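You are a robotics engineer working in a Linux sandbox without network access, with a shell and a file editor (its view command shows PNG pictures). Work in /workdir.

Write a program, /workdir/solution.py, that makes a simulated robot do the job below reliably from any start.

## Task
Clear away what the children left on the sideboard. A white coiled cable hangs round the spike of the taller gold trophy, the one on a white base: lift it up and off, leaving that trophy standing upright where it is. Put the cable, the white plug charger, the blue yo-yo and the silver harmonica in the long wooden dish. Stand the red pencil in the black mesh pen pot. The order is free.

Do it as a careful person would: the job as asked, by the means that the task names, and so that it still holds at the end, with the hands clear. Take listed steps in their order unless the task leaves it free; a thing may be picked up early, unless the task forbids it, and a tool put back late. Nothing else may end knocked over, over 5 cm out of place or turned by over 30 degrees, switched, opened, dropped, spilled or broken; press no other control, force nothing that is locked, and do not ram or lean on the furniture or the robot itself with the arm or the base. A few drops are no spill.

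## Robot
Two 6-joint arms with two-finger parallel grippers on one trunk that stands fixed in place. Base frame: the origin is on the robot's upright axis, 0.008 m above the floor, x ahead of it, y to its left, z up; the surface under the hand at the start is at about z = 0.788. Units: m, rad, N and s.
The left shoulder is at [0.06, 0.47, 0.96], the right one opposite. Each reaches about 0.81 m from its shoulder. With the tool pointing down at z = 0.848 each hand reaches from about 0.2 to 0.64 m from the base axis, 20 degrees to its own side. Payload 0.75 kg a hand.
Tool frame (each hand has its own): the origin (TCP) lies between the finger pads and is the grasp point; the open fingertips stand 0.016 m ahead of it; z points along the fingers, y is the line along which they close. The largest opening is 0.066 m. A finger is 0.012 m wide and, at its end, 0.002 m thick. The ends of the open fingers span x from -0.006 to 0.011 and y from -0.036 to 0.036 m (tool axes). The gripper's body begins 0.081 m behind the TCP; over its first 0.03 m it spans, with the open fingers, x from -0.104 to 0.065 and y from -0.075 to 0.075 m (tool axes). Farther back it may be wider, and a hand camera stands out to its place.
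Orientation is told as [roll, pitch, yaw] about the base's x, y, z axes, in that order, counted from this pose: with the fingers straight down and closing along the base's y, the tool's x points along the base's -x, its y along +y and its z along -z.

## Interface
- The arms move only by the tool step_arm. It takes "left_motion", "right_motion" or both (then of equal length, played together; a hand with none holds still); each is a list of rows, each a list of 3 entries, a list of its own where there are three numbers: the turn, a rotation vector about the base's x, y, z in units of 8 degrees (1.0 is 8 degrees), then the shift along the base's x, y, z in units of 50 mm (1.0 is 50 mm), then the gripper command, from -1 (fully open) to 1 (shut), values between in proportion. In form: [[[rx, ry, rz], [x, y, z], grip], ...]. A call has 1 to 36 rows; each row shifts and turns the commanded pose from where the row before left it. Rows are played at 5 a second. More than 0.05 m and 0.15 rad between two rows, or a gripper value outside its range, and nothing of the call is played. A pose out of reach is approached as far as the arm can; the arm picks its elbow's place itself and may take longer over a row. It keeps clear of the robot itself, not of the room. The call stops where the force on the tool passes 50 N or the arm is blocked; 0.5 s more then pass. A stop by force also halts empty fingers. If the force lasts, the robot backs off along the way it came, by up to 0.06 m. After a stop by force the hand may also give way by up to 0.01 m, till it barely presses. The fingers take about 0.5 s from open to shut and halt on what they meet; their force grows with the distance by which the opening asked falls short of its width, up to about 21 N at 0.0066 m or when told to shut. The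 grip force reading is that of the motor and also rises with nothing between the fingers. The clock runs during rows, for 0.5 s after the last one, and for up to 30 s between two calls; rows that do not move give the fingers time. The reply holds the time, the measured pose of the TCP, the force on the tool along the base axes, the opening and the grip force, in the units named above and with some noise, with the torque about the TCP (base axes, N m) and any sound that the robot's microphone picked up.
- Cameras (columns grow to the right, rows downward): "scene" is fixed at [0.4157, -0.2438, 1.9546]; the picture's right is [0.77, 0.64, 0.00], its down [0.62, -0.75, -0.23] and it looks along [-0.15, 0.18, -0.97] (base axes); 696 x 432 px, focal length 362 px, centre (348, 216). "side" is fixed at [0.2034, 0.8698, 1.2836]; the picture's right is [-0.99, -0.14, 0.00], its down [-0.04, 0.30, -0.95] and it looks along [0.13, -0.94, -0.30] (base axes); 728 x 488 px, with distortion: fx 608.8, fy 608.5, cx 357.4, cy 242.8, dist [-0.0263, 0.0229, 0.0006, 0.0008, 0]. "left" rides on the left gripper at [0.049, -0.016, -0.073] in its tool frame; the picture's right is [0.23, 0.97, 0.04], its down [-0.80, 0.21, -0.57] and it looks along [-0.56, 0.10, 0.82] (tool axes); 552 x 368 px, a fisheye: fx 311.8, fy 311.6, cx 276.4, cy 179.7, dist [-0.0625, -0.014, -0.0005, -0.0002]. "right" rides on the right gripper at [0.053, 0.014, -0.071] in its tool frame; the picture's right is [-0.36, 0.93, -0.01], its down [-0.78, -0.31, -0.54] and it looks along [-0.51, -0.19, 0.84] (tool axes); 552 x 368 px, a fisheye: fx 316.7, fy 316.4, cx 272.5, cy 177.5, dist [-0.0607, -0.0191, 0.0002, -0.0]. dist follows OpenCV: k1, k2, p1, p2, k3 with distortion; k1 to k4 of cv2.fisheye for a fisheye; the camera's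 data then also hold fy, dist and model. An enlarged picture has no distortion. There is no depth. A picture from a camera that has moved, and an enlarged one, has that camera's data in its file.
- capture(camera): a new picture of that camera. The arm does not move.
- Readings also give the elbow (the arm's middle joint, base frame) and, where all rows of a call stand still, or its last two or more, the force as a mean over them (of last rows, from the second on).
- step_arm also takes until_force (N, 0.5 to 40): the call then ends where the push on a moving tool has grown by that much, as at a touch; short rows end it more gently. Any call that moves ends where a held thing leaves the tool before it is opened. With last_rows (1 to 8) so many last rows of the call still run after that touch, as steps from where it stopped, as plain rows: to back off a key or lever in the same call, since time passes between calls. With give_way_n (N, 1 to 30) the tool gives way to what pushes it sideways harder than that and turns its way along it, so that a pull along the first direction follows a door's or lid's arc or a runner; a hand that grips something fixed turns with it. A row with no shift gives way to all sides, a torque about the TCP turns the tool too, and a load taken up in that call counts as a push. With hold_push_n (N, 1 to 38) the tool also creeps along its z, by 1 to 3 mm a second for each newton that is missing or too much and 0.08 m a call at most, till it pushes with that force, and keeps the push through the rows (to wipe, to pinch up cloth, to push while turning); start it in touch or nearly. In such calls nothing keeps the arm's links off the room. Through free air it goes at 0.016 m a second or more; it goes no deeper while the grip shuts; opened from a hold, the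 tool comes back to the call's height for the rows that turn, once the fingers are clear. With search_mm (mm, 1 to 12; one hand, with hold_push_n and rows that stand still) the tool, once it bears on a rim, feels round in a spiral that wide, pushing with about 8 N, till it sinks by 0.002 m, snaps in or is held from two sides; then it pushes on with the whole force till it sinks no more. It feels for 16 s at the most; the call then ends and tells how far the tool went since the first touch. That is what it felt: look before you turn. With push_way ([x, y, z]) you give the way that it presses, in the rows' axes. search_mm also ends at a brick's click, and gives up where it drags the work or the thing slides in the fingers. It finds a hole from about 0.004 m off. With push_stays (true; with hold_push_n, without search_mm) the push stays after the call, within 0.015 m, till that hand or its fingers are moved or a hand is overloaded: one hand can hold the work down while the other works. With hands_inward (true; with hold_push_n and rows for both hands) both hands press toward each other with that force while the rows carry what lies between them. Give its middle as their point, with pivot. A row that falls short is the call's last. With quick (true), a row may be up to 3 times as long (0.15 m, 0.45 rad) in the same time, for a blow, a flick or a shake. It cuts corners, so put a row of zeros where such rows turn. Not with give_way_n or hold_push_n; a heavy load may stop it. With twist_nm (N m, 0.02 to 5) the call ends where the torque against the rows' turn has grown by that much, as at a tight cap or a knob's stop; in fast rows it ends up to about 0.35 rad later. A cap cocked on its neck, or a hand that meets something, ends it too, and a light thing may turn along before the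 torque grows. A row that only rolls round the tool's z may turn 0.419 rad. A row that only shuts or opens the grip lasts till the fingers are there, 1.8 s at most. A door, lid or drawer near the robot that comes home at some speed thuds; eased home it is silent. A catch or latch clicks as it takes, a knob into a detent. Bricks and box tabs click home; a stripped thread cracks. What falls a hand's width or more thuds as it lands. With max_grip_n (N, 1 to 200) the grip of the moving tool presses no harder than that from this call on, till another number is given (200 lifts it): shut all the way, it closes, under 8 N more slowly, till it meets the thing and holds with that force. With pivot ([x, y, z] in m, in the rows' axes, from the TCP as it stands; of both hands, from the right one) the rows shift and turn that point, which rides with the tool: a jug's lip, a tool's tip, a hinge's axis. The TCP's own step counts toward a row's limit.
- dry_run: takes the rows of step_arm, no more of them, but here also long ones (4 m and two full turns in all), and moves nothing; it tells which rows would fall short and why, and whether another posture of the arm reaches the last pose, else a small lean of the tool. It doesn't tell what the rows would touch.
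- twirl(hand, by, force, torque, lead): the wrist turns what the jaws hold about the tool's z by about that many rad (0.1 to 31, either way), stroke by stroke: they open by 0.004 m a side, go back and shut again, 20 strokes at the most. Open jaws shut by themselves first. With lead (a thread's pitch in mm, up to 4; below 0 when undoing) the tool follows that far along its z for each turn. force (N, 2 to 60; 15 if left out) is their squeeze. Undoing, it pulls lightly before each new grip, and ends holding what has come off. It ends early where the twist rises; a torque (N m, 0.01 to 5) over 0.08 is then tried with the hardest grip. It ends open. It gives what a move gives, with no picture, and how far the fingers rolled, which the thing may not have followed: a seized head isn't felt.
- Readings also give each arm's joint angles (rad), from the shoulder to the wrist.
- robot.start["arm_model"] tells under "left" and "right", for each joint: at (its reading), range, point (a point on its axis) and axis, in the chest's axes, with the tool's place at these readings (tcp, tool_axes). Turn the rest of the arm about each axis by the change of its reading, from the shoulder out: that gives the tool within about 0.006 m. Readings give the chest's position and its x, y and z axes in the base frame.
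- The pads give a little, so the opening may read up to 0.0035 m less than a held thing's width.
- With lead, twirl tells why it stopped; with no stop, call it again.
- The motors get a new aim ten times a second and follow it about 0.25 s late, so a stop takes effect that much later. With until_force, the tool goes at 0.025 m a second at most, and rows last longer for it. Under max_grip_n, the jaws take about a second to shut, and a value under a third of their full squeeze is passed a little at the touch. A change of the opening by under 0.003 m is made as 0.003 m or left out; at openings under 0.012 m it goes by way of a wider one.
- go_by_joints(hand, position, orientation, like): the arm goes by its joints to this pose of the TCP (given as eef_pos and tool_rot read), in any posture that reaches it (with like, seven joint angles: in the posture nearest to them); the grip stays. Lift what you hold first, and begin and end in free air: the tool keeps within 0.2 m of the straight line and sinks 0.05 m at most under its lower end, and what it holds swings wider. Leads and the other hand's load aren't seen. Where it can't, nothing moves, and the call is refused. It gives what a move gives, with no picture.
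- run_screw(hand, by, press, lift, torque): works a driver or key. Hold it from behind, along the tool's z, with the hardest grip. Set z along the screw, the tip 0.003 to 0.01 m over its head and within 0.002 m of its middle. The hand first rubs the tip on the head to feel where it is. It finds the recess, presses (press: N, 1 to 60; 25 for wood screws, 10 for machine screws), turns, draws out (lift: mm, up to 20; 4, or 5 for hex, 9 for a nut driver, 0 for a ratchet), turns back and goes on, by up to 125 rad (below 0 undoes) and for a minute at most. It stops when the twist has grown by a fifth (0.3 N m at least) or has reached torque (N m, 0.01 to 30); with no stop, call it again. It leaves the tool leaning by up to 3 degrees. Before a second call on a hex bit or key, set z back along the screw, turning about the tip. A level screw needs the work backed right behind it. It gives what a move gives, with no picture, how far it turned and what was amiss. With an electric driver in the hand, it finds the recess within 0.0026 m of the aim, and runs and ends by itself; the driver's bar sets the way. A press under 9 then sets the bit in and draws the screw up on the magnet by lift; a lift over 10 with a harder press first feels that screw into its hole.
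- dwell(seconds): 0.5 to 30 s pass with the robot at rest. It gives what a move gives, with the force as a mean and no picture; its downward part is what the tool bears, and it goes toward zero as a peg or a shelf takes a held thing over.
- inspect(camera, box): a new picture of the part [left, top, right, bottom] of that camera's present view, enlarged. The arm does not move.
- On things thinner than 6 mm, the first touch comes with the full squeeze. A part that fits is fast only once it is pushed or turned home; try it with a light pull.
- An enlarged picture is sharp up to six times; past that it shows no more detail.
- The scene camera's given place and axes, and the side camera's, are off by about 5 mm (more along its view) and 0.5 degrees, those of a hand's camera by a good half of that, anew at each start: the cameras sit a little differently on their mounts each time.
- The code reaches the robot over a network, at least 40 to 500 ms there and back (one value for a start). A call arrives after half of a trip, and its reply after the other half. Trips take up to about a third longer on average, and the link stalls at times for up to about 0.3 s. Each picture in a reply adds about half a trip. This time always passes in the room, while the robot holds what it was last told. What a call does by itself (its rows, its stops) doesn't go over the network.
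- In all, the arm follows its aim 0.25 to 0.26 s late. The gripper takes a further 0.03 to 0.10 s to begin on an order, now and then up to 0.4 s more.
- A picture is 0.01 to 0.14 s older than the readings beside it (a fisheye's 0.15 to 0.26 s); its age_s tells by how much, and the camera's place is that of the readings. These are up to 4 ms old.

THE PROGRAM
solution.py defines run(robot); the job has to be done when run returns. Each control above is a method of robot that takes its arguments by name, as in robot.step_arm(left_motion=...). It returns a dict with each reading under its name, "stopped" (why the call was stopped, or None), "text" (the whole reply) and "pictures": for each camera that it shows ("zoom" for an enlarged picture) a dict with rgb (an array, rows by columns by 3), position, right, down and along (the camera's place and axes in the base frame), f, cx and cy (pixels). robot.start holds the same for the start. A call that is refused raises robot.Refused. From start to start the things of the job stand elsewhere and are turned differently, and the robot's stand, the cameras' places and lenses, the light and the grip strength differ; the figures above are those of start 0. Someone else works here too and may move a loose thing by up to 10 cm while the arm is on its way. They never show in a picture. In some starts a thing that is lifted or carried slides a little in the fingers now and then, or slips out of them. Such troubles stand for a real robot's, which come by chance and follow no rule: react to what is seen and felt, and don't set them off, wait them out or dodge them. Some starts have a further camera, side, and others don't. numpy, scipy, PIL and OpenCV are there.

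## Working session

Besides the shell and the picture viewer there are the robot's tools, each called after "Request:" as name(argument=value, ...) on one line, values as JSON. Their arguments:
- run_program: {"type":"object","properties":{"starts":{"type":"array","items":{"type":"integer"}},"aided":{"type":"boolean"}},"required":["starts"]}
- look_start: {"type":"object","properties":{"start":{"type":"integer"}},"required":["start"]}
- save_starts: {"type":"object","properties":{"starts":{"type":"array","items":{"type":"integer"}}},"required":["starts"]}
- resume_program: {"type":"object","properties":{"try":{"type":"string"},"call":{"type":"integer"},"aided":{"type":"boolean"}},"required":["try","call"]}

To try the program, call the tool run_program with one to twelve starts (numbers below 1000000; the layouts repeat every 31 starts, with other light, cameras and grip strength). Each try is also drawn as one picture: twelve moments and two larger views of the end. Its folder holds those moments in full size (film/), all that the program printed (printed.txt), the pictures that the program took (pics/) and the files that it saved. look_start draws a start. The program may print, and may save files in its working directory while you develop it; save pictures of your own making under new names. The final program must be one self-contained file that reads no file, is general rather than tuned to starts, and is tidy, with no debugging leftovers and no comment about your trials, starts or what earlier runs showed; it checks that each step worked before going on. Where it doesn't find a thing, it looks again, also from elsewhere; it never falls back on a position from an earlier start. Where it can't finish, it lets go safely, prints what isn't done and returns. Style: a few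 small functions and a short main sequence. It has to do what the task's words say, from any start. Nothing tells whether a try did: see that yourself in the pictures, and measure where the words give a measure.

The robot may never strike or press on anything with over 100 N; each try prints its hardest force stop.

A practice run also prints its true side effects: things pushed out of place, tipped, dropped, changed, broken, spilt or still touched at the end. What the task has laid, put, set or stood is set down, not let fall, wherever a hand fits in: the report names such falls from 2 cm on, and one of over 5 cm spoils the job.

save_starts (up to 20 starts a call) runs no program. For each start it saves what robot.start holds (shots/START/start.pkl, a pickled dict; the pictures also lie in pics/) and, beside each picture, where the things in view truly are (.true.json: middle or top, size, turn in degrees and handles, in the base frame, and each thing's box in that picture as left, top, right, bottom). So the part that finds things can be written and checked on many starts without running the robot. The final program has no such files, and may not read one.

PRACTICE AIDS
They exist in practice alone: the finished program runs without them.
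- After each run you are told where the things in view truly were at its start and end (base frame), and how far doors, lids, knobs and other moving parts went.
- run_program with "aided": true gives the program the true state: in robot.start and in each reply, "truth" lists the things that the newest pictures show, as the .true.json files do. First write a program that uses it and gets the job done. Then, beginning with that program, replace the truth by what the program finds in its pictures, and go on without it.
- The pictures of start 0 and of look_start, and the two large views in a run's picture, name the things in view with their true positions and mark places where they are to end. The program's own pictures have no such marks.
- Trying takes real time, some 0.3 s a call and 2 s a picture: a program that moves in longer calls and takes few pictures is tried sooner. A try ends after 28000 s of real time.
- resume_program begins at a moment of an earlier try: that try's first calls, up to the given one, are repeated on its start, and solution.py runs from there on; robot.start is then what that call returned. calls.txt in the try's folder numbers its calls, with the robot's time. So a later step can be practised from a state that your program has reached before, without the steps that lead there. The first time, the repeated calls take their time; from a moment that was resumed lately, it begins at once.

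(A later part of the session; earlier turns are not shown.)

View /workdir/view/m5.png

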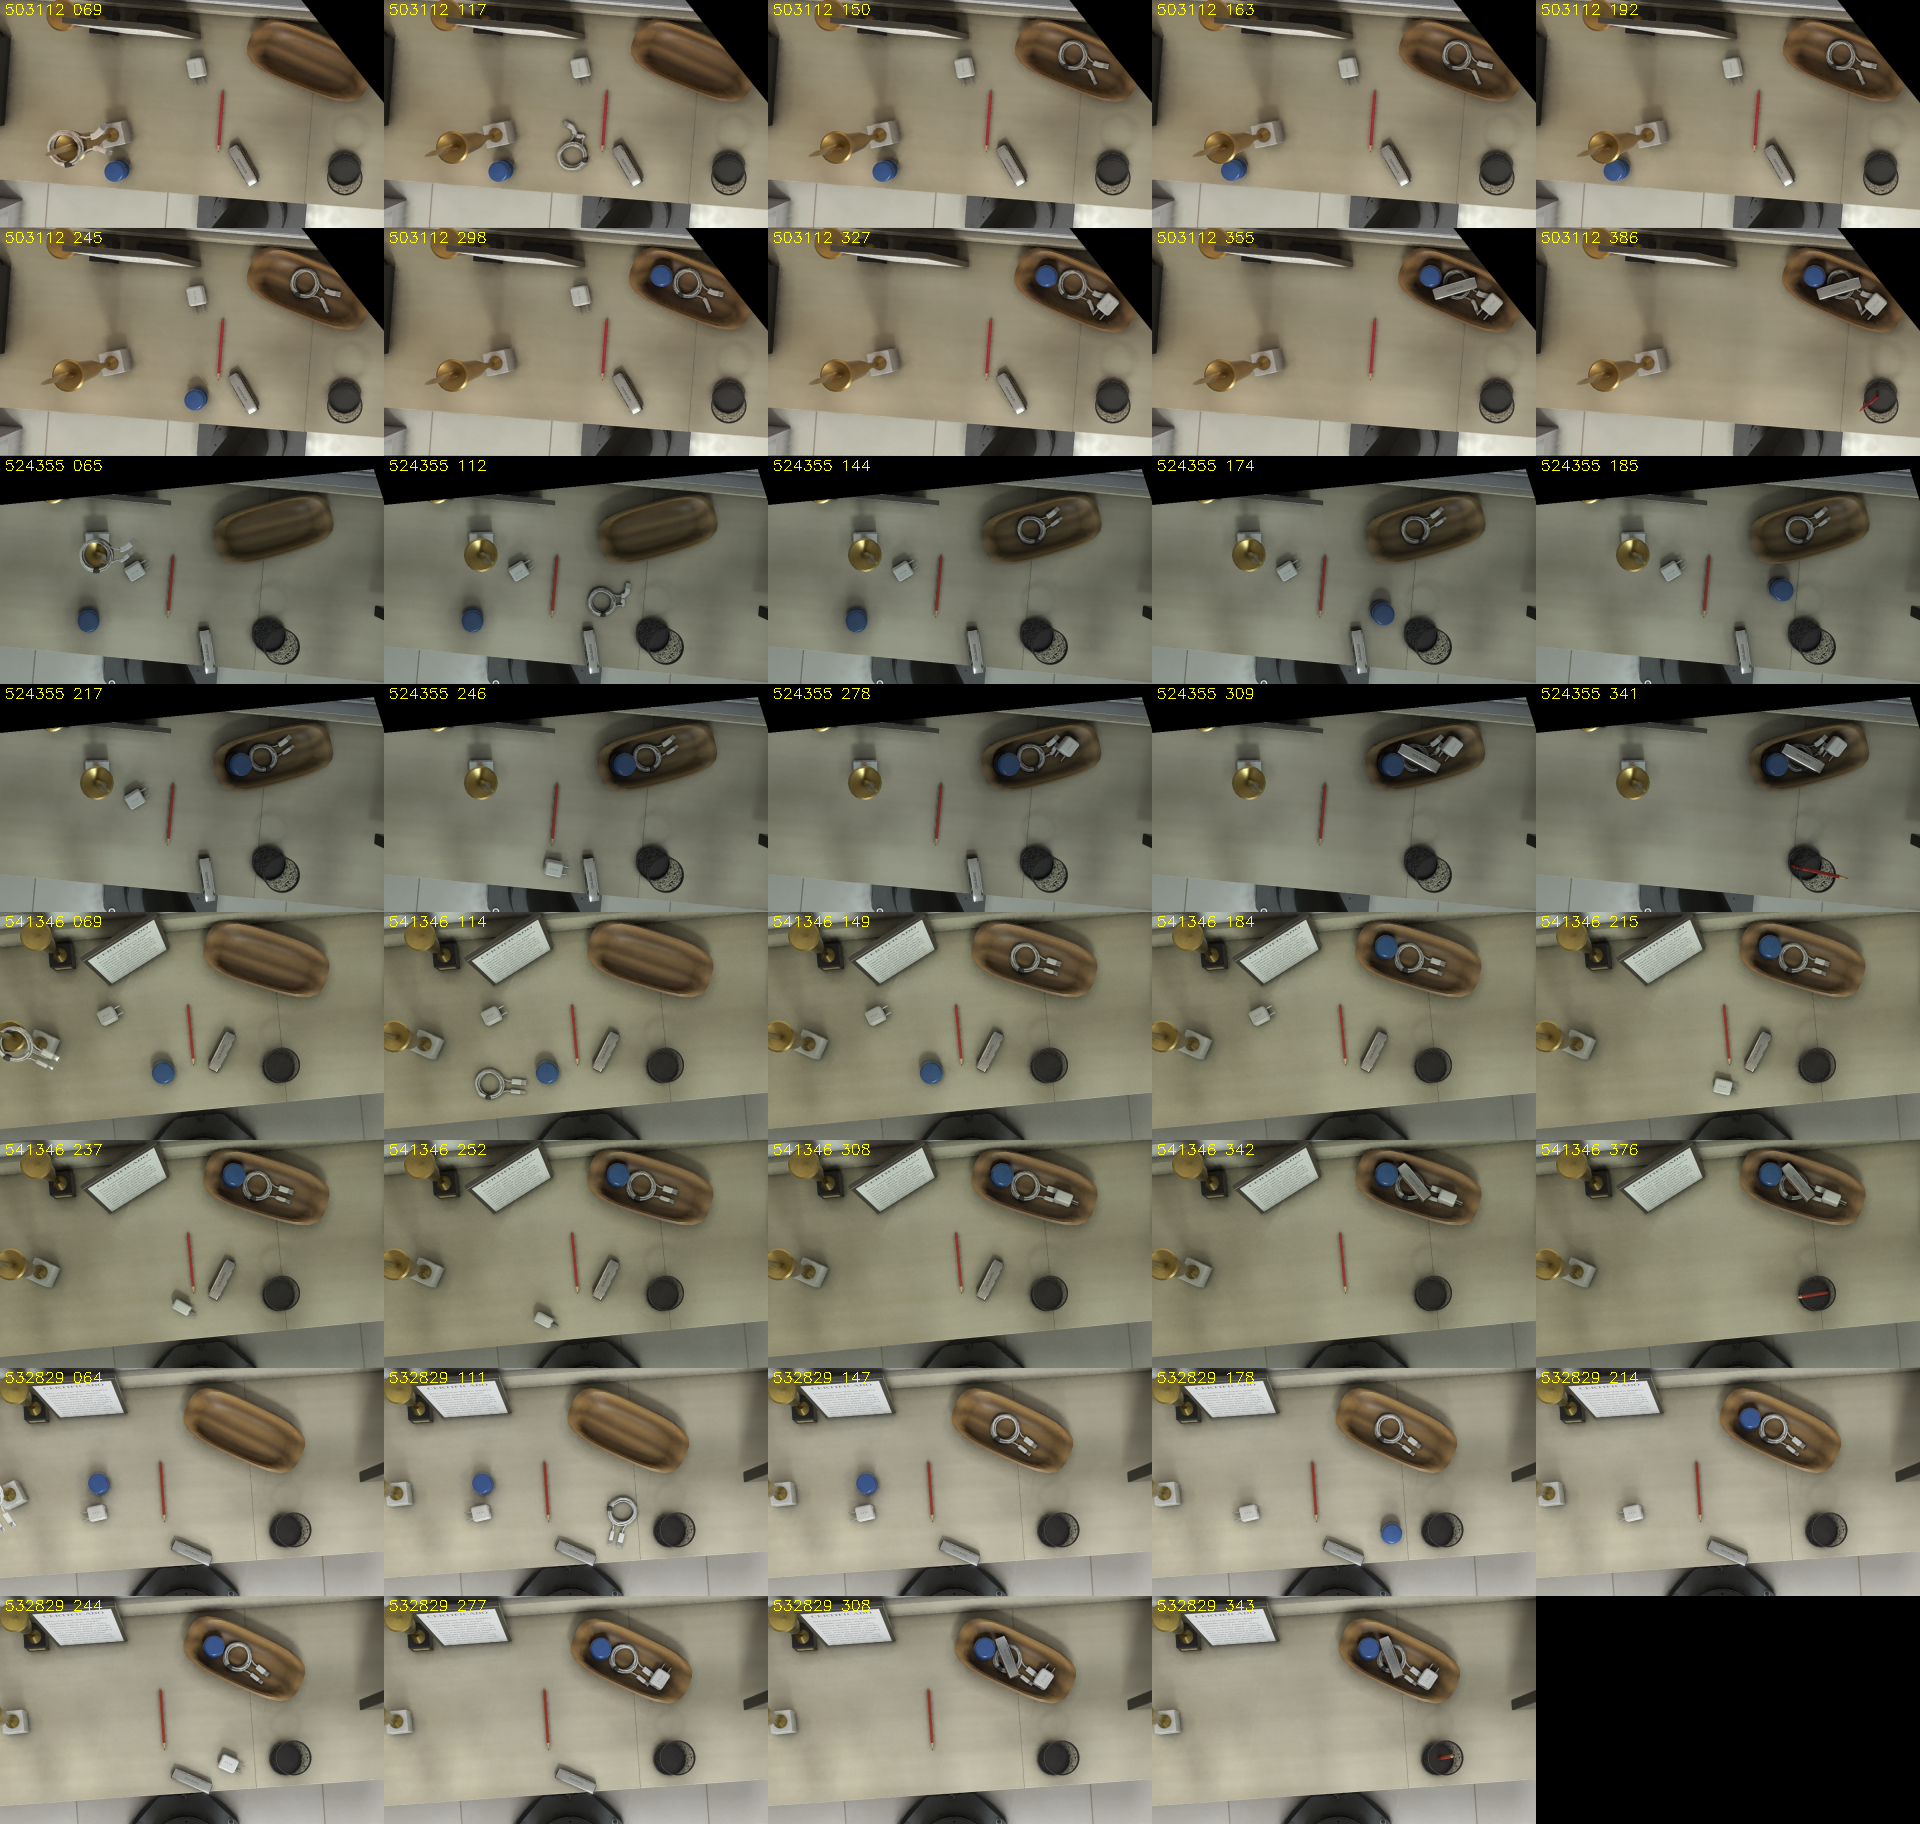

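View /workdir/view/m6.png

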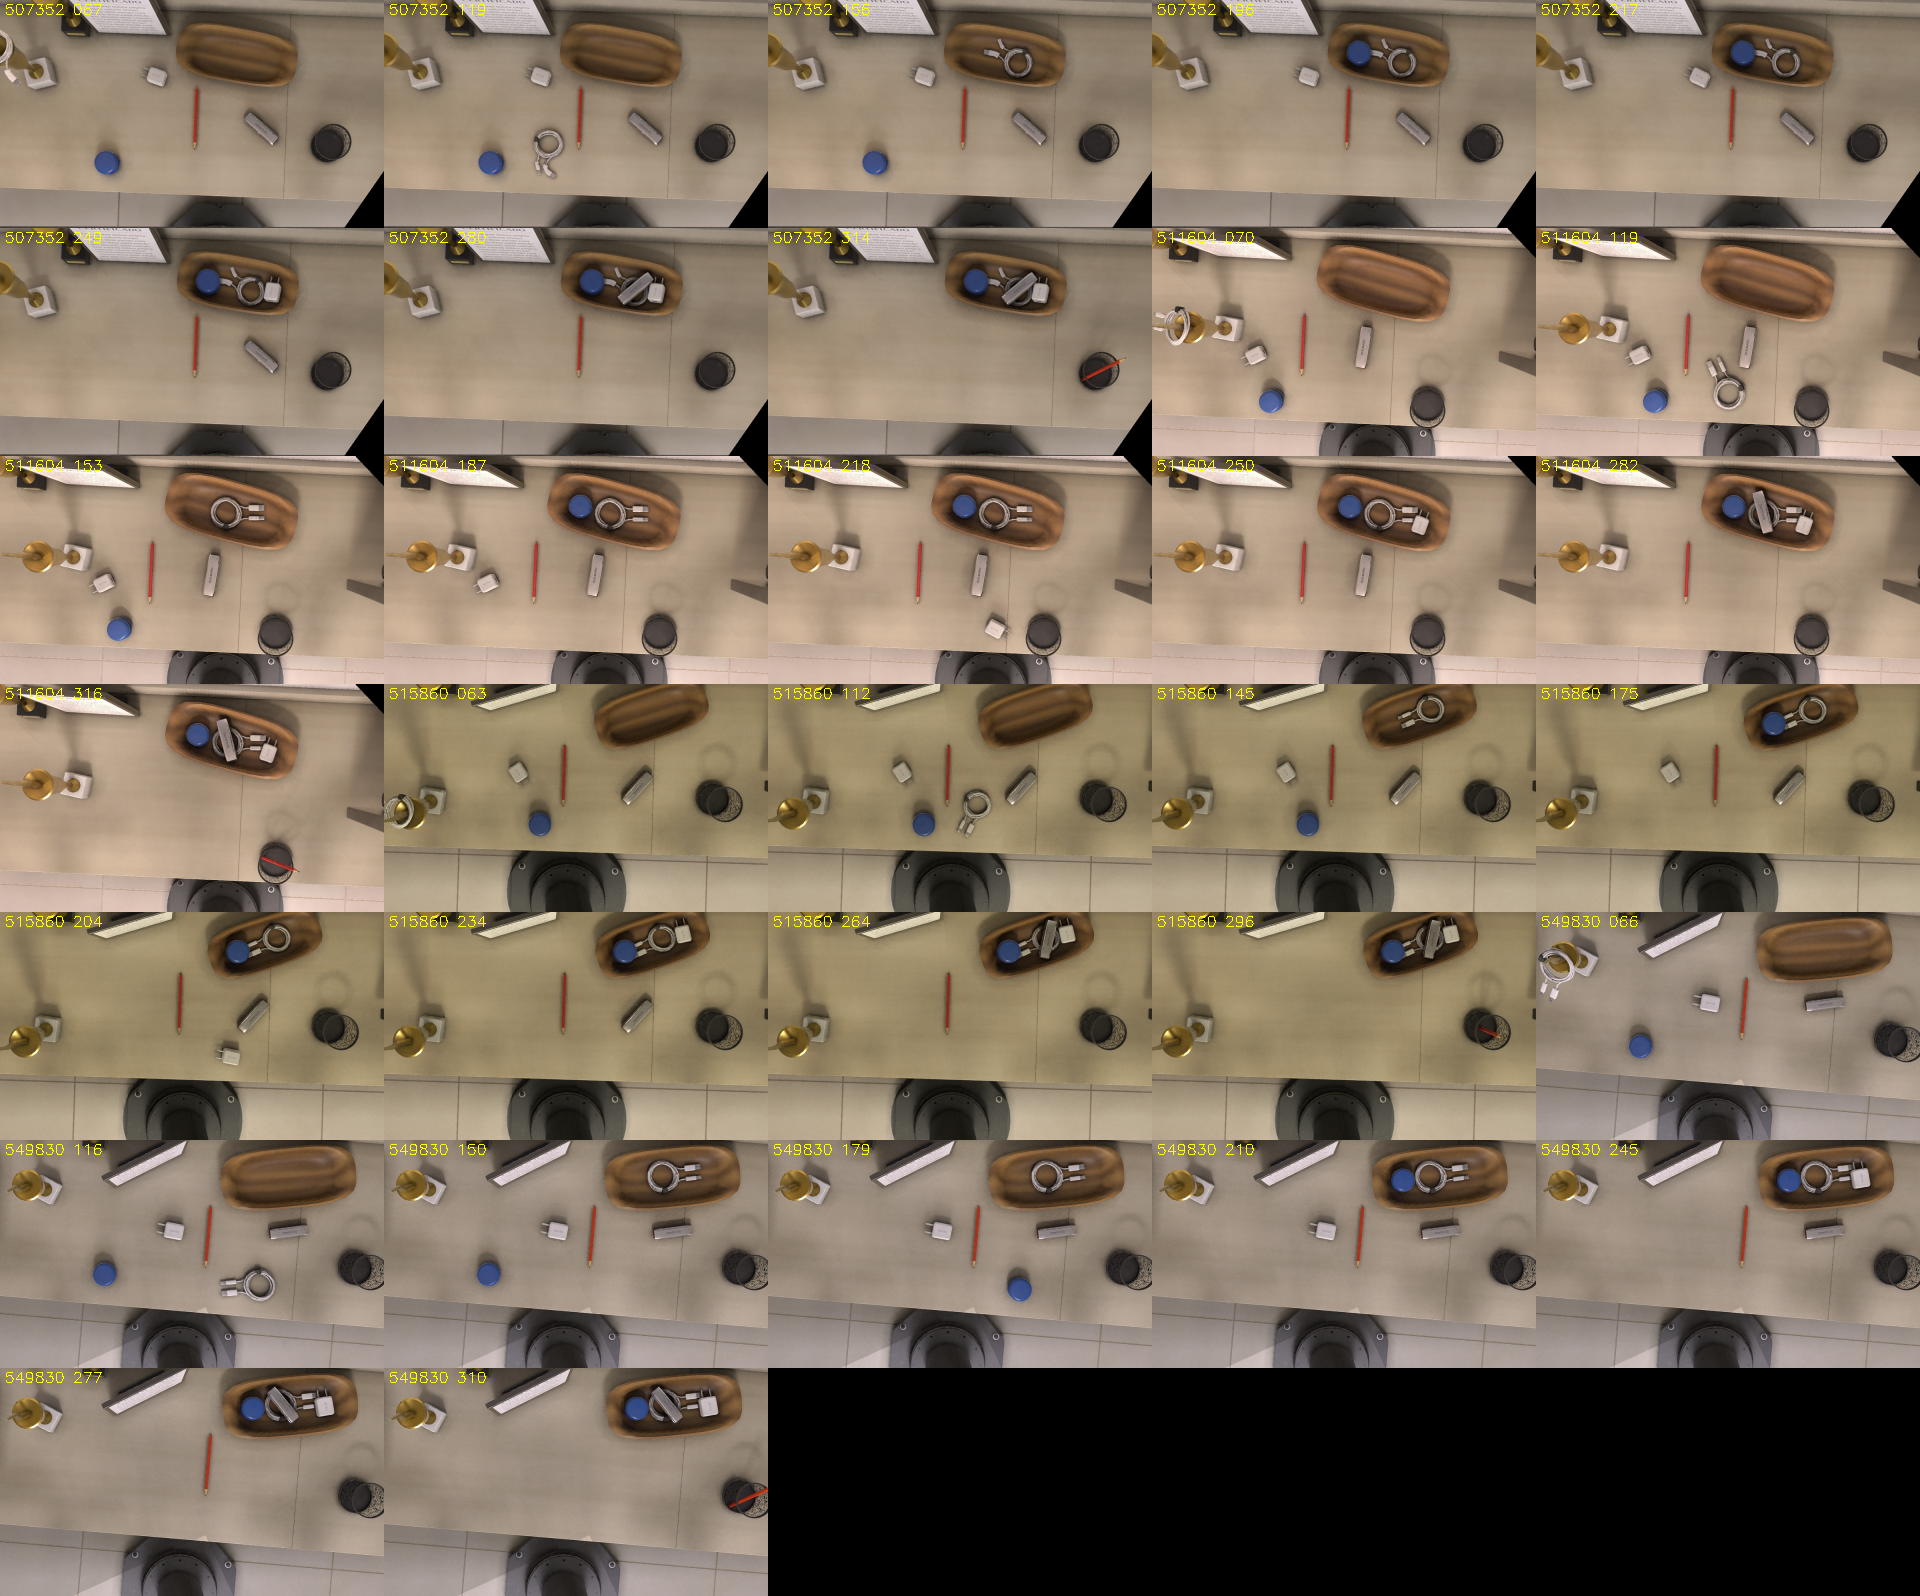

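```bash
cd /workdir && python3 - <<'E'
for r in ('507352','541346','503112'):
    L=[l.split() for l in open(f'runs/030_start{r}/calls.txt') if l[0].isdigit()]
    t=0; segs=[[]]
    for i,l in enumerate(L):
        d=float(l[1])-t; t=float(l[1])
        segs[-1].append({'step_arm':'%.1f'%d,'dwell':'','capture':'C','inspect':''}.get(l[3],l[3]))
        if l[3]=='inspect' and (i+1==len(L) or L[i+1][3]!='inspect'): segs.append([])
    print(r)
    for s in segs[2:]:
        if 0<len(s)<25: print('  ',' '.join(x for x in s if x))
E
cmp solution.py dev/final_v4.py && wc -l solution.py; grep -nEi 'open\(|pickle|truth|imwrite|imread|np\.load|print\(|todo|debug|trial|start [0-9]' solution.py; awk 'length>120' solution.py | wc -l; python3 -m pyflakes solution.py 2>&1 | head -3
```

```text
507352
   14.5 5.5 C 1.7 1.4 1.3 1.3 1.4 1.5 2.2 1.9 5.6 C
541346
   8.4 3.9 C 1.5 1.1 1.2 1.4 1.3 1.3 1.5 1.9 2.1 3.9 C
   8.9 8.0 1.1 C 8.1 1.2 C
503112
   5.1 3.1 2.7 C 2.1 3.8 C
1405 solution.py
1405:            print(f"Not done: the {name} is not in the {goal}.")
0
python3.13: No module named pyflakes
```

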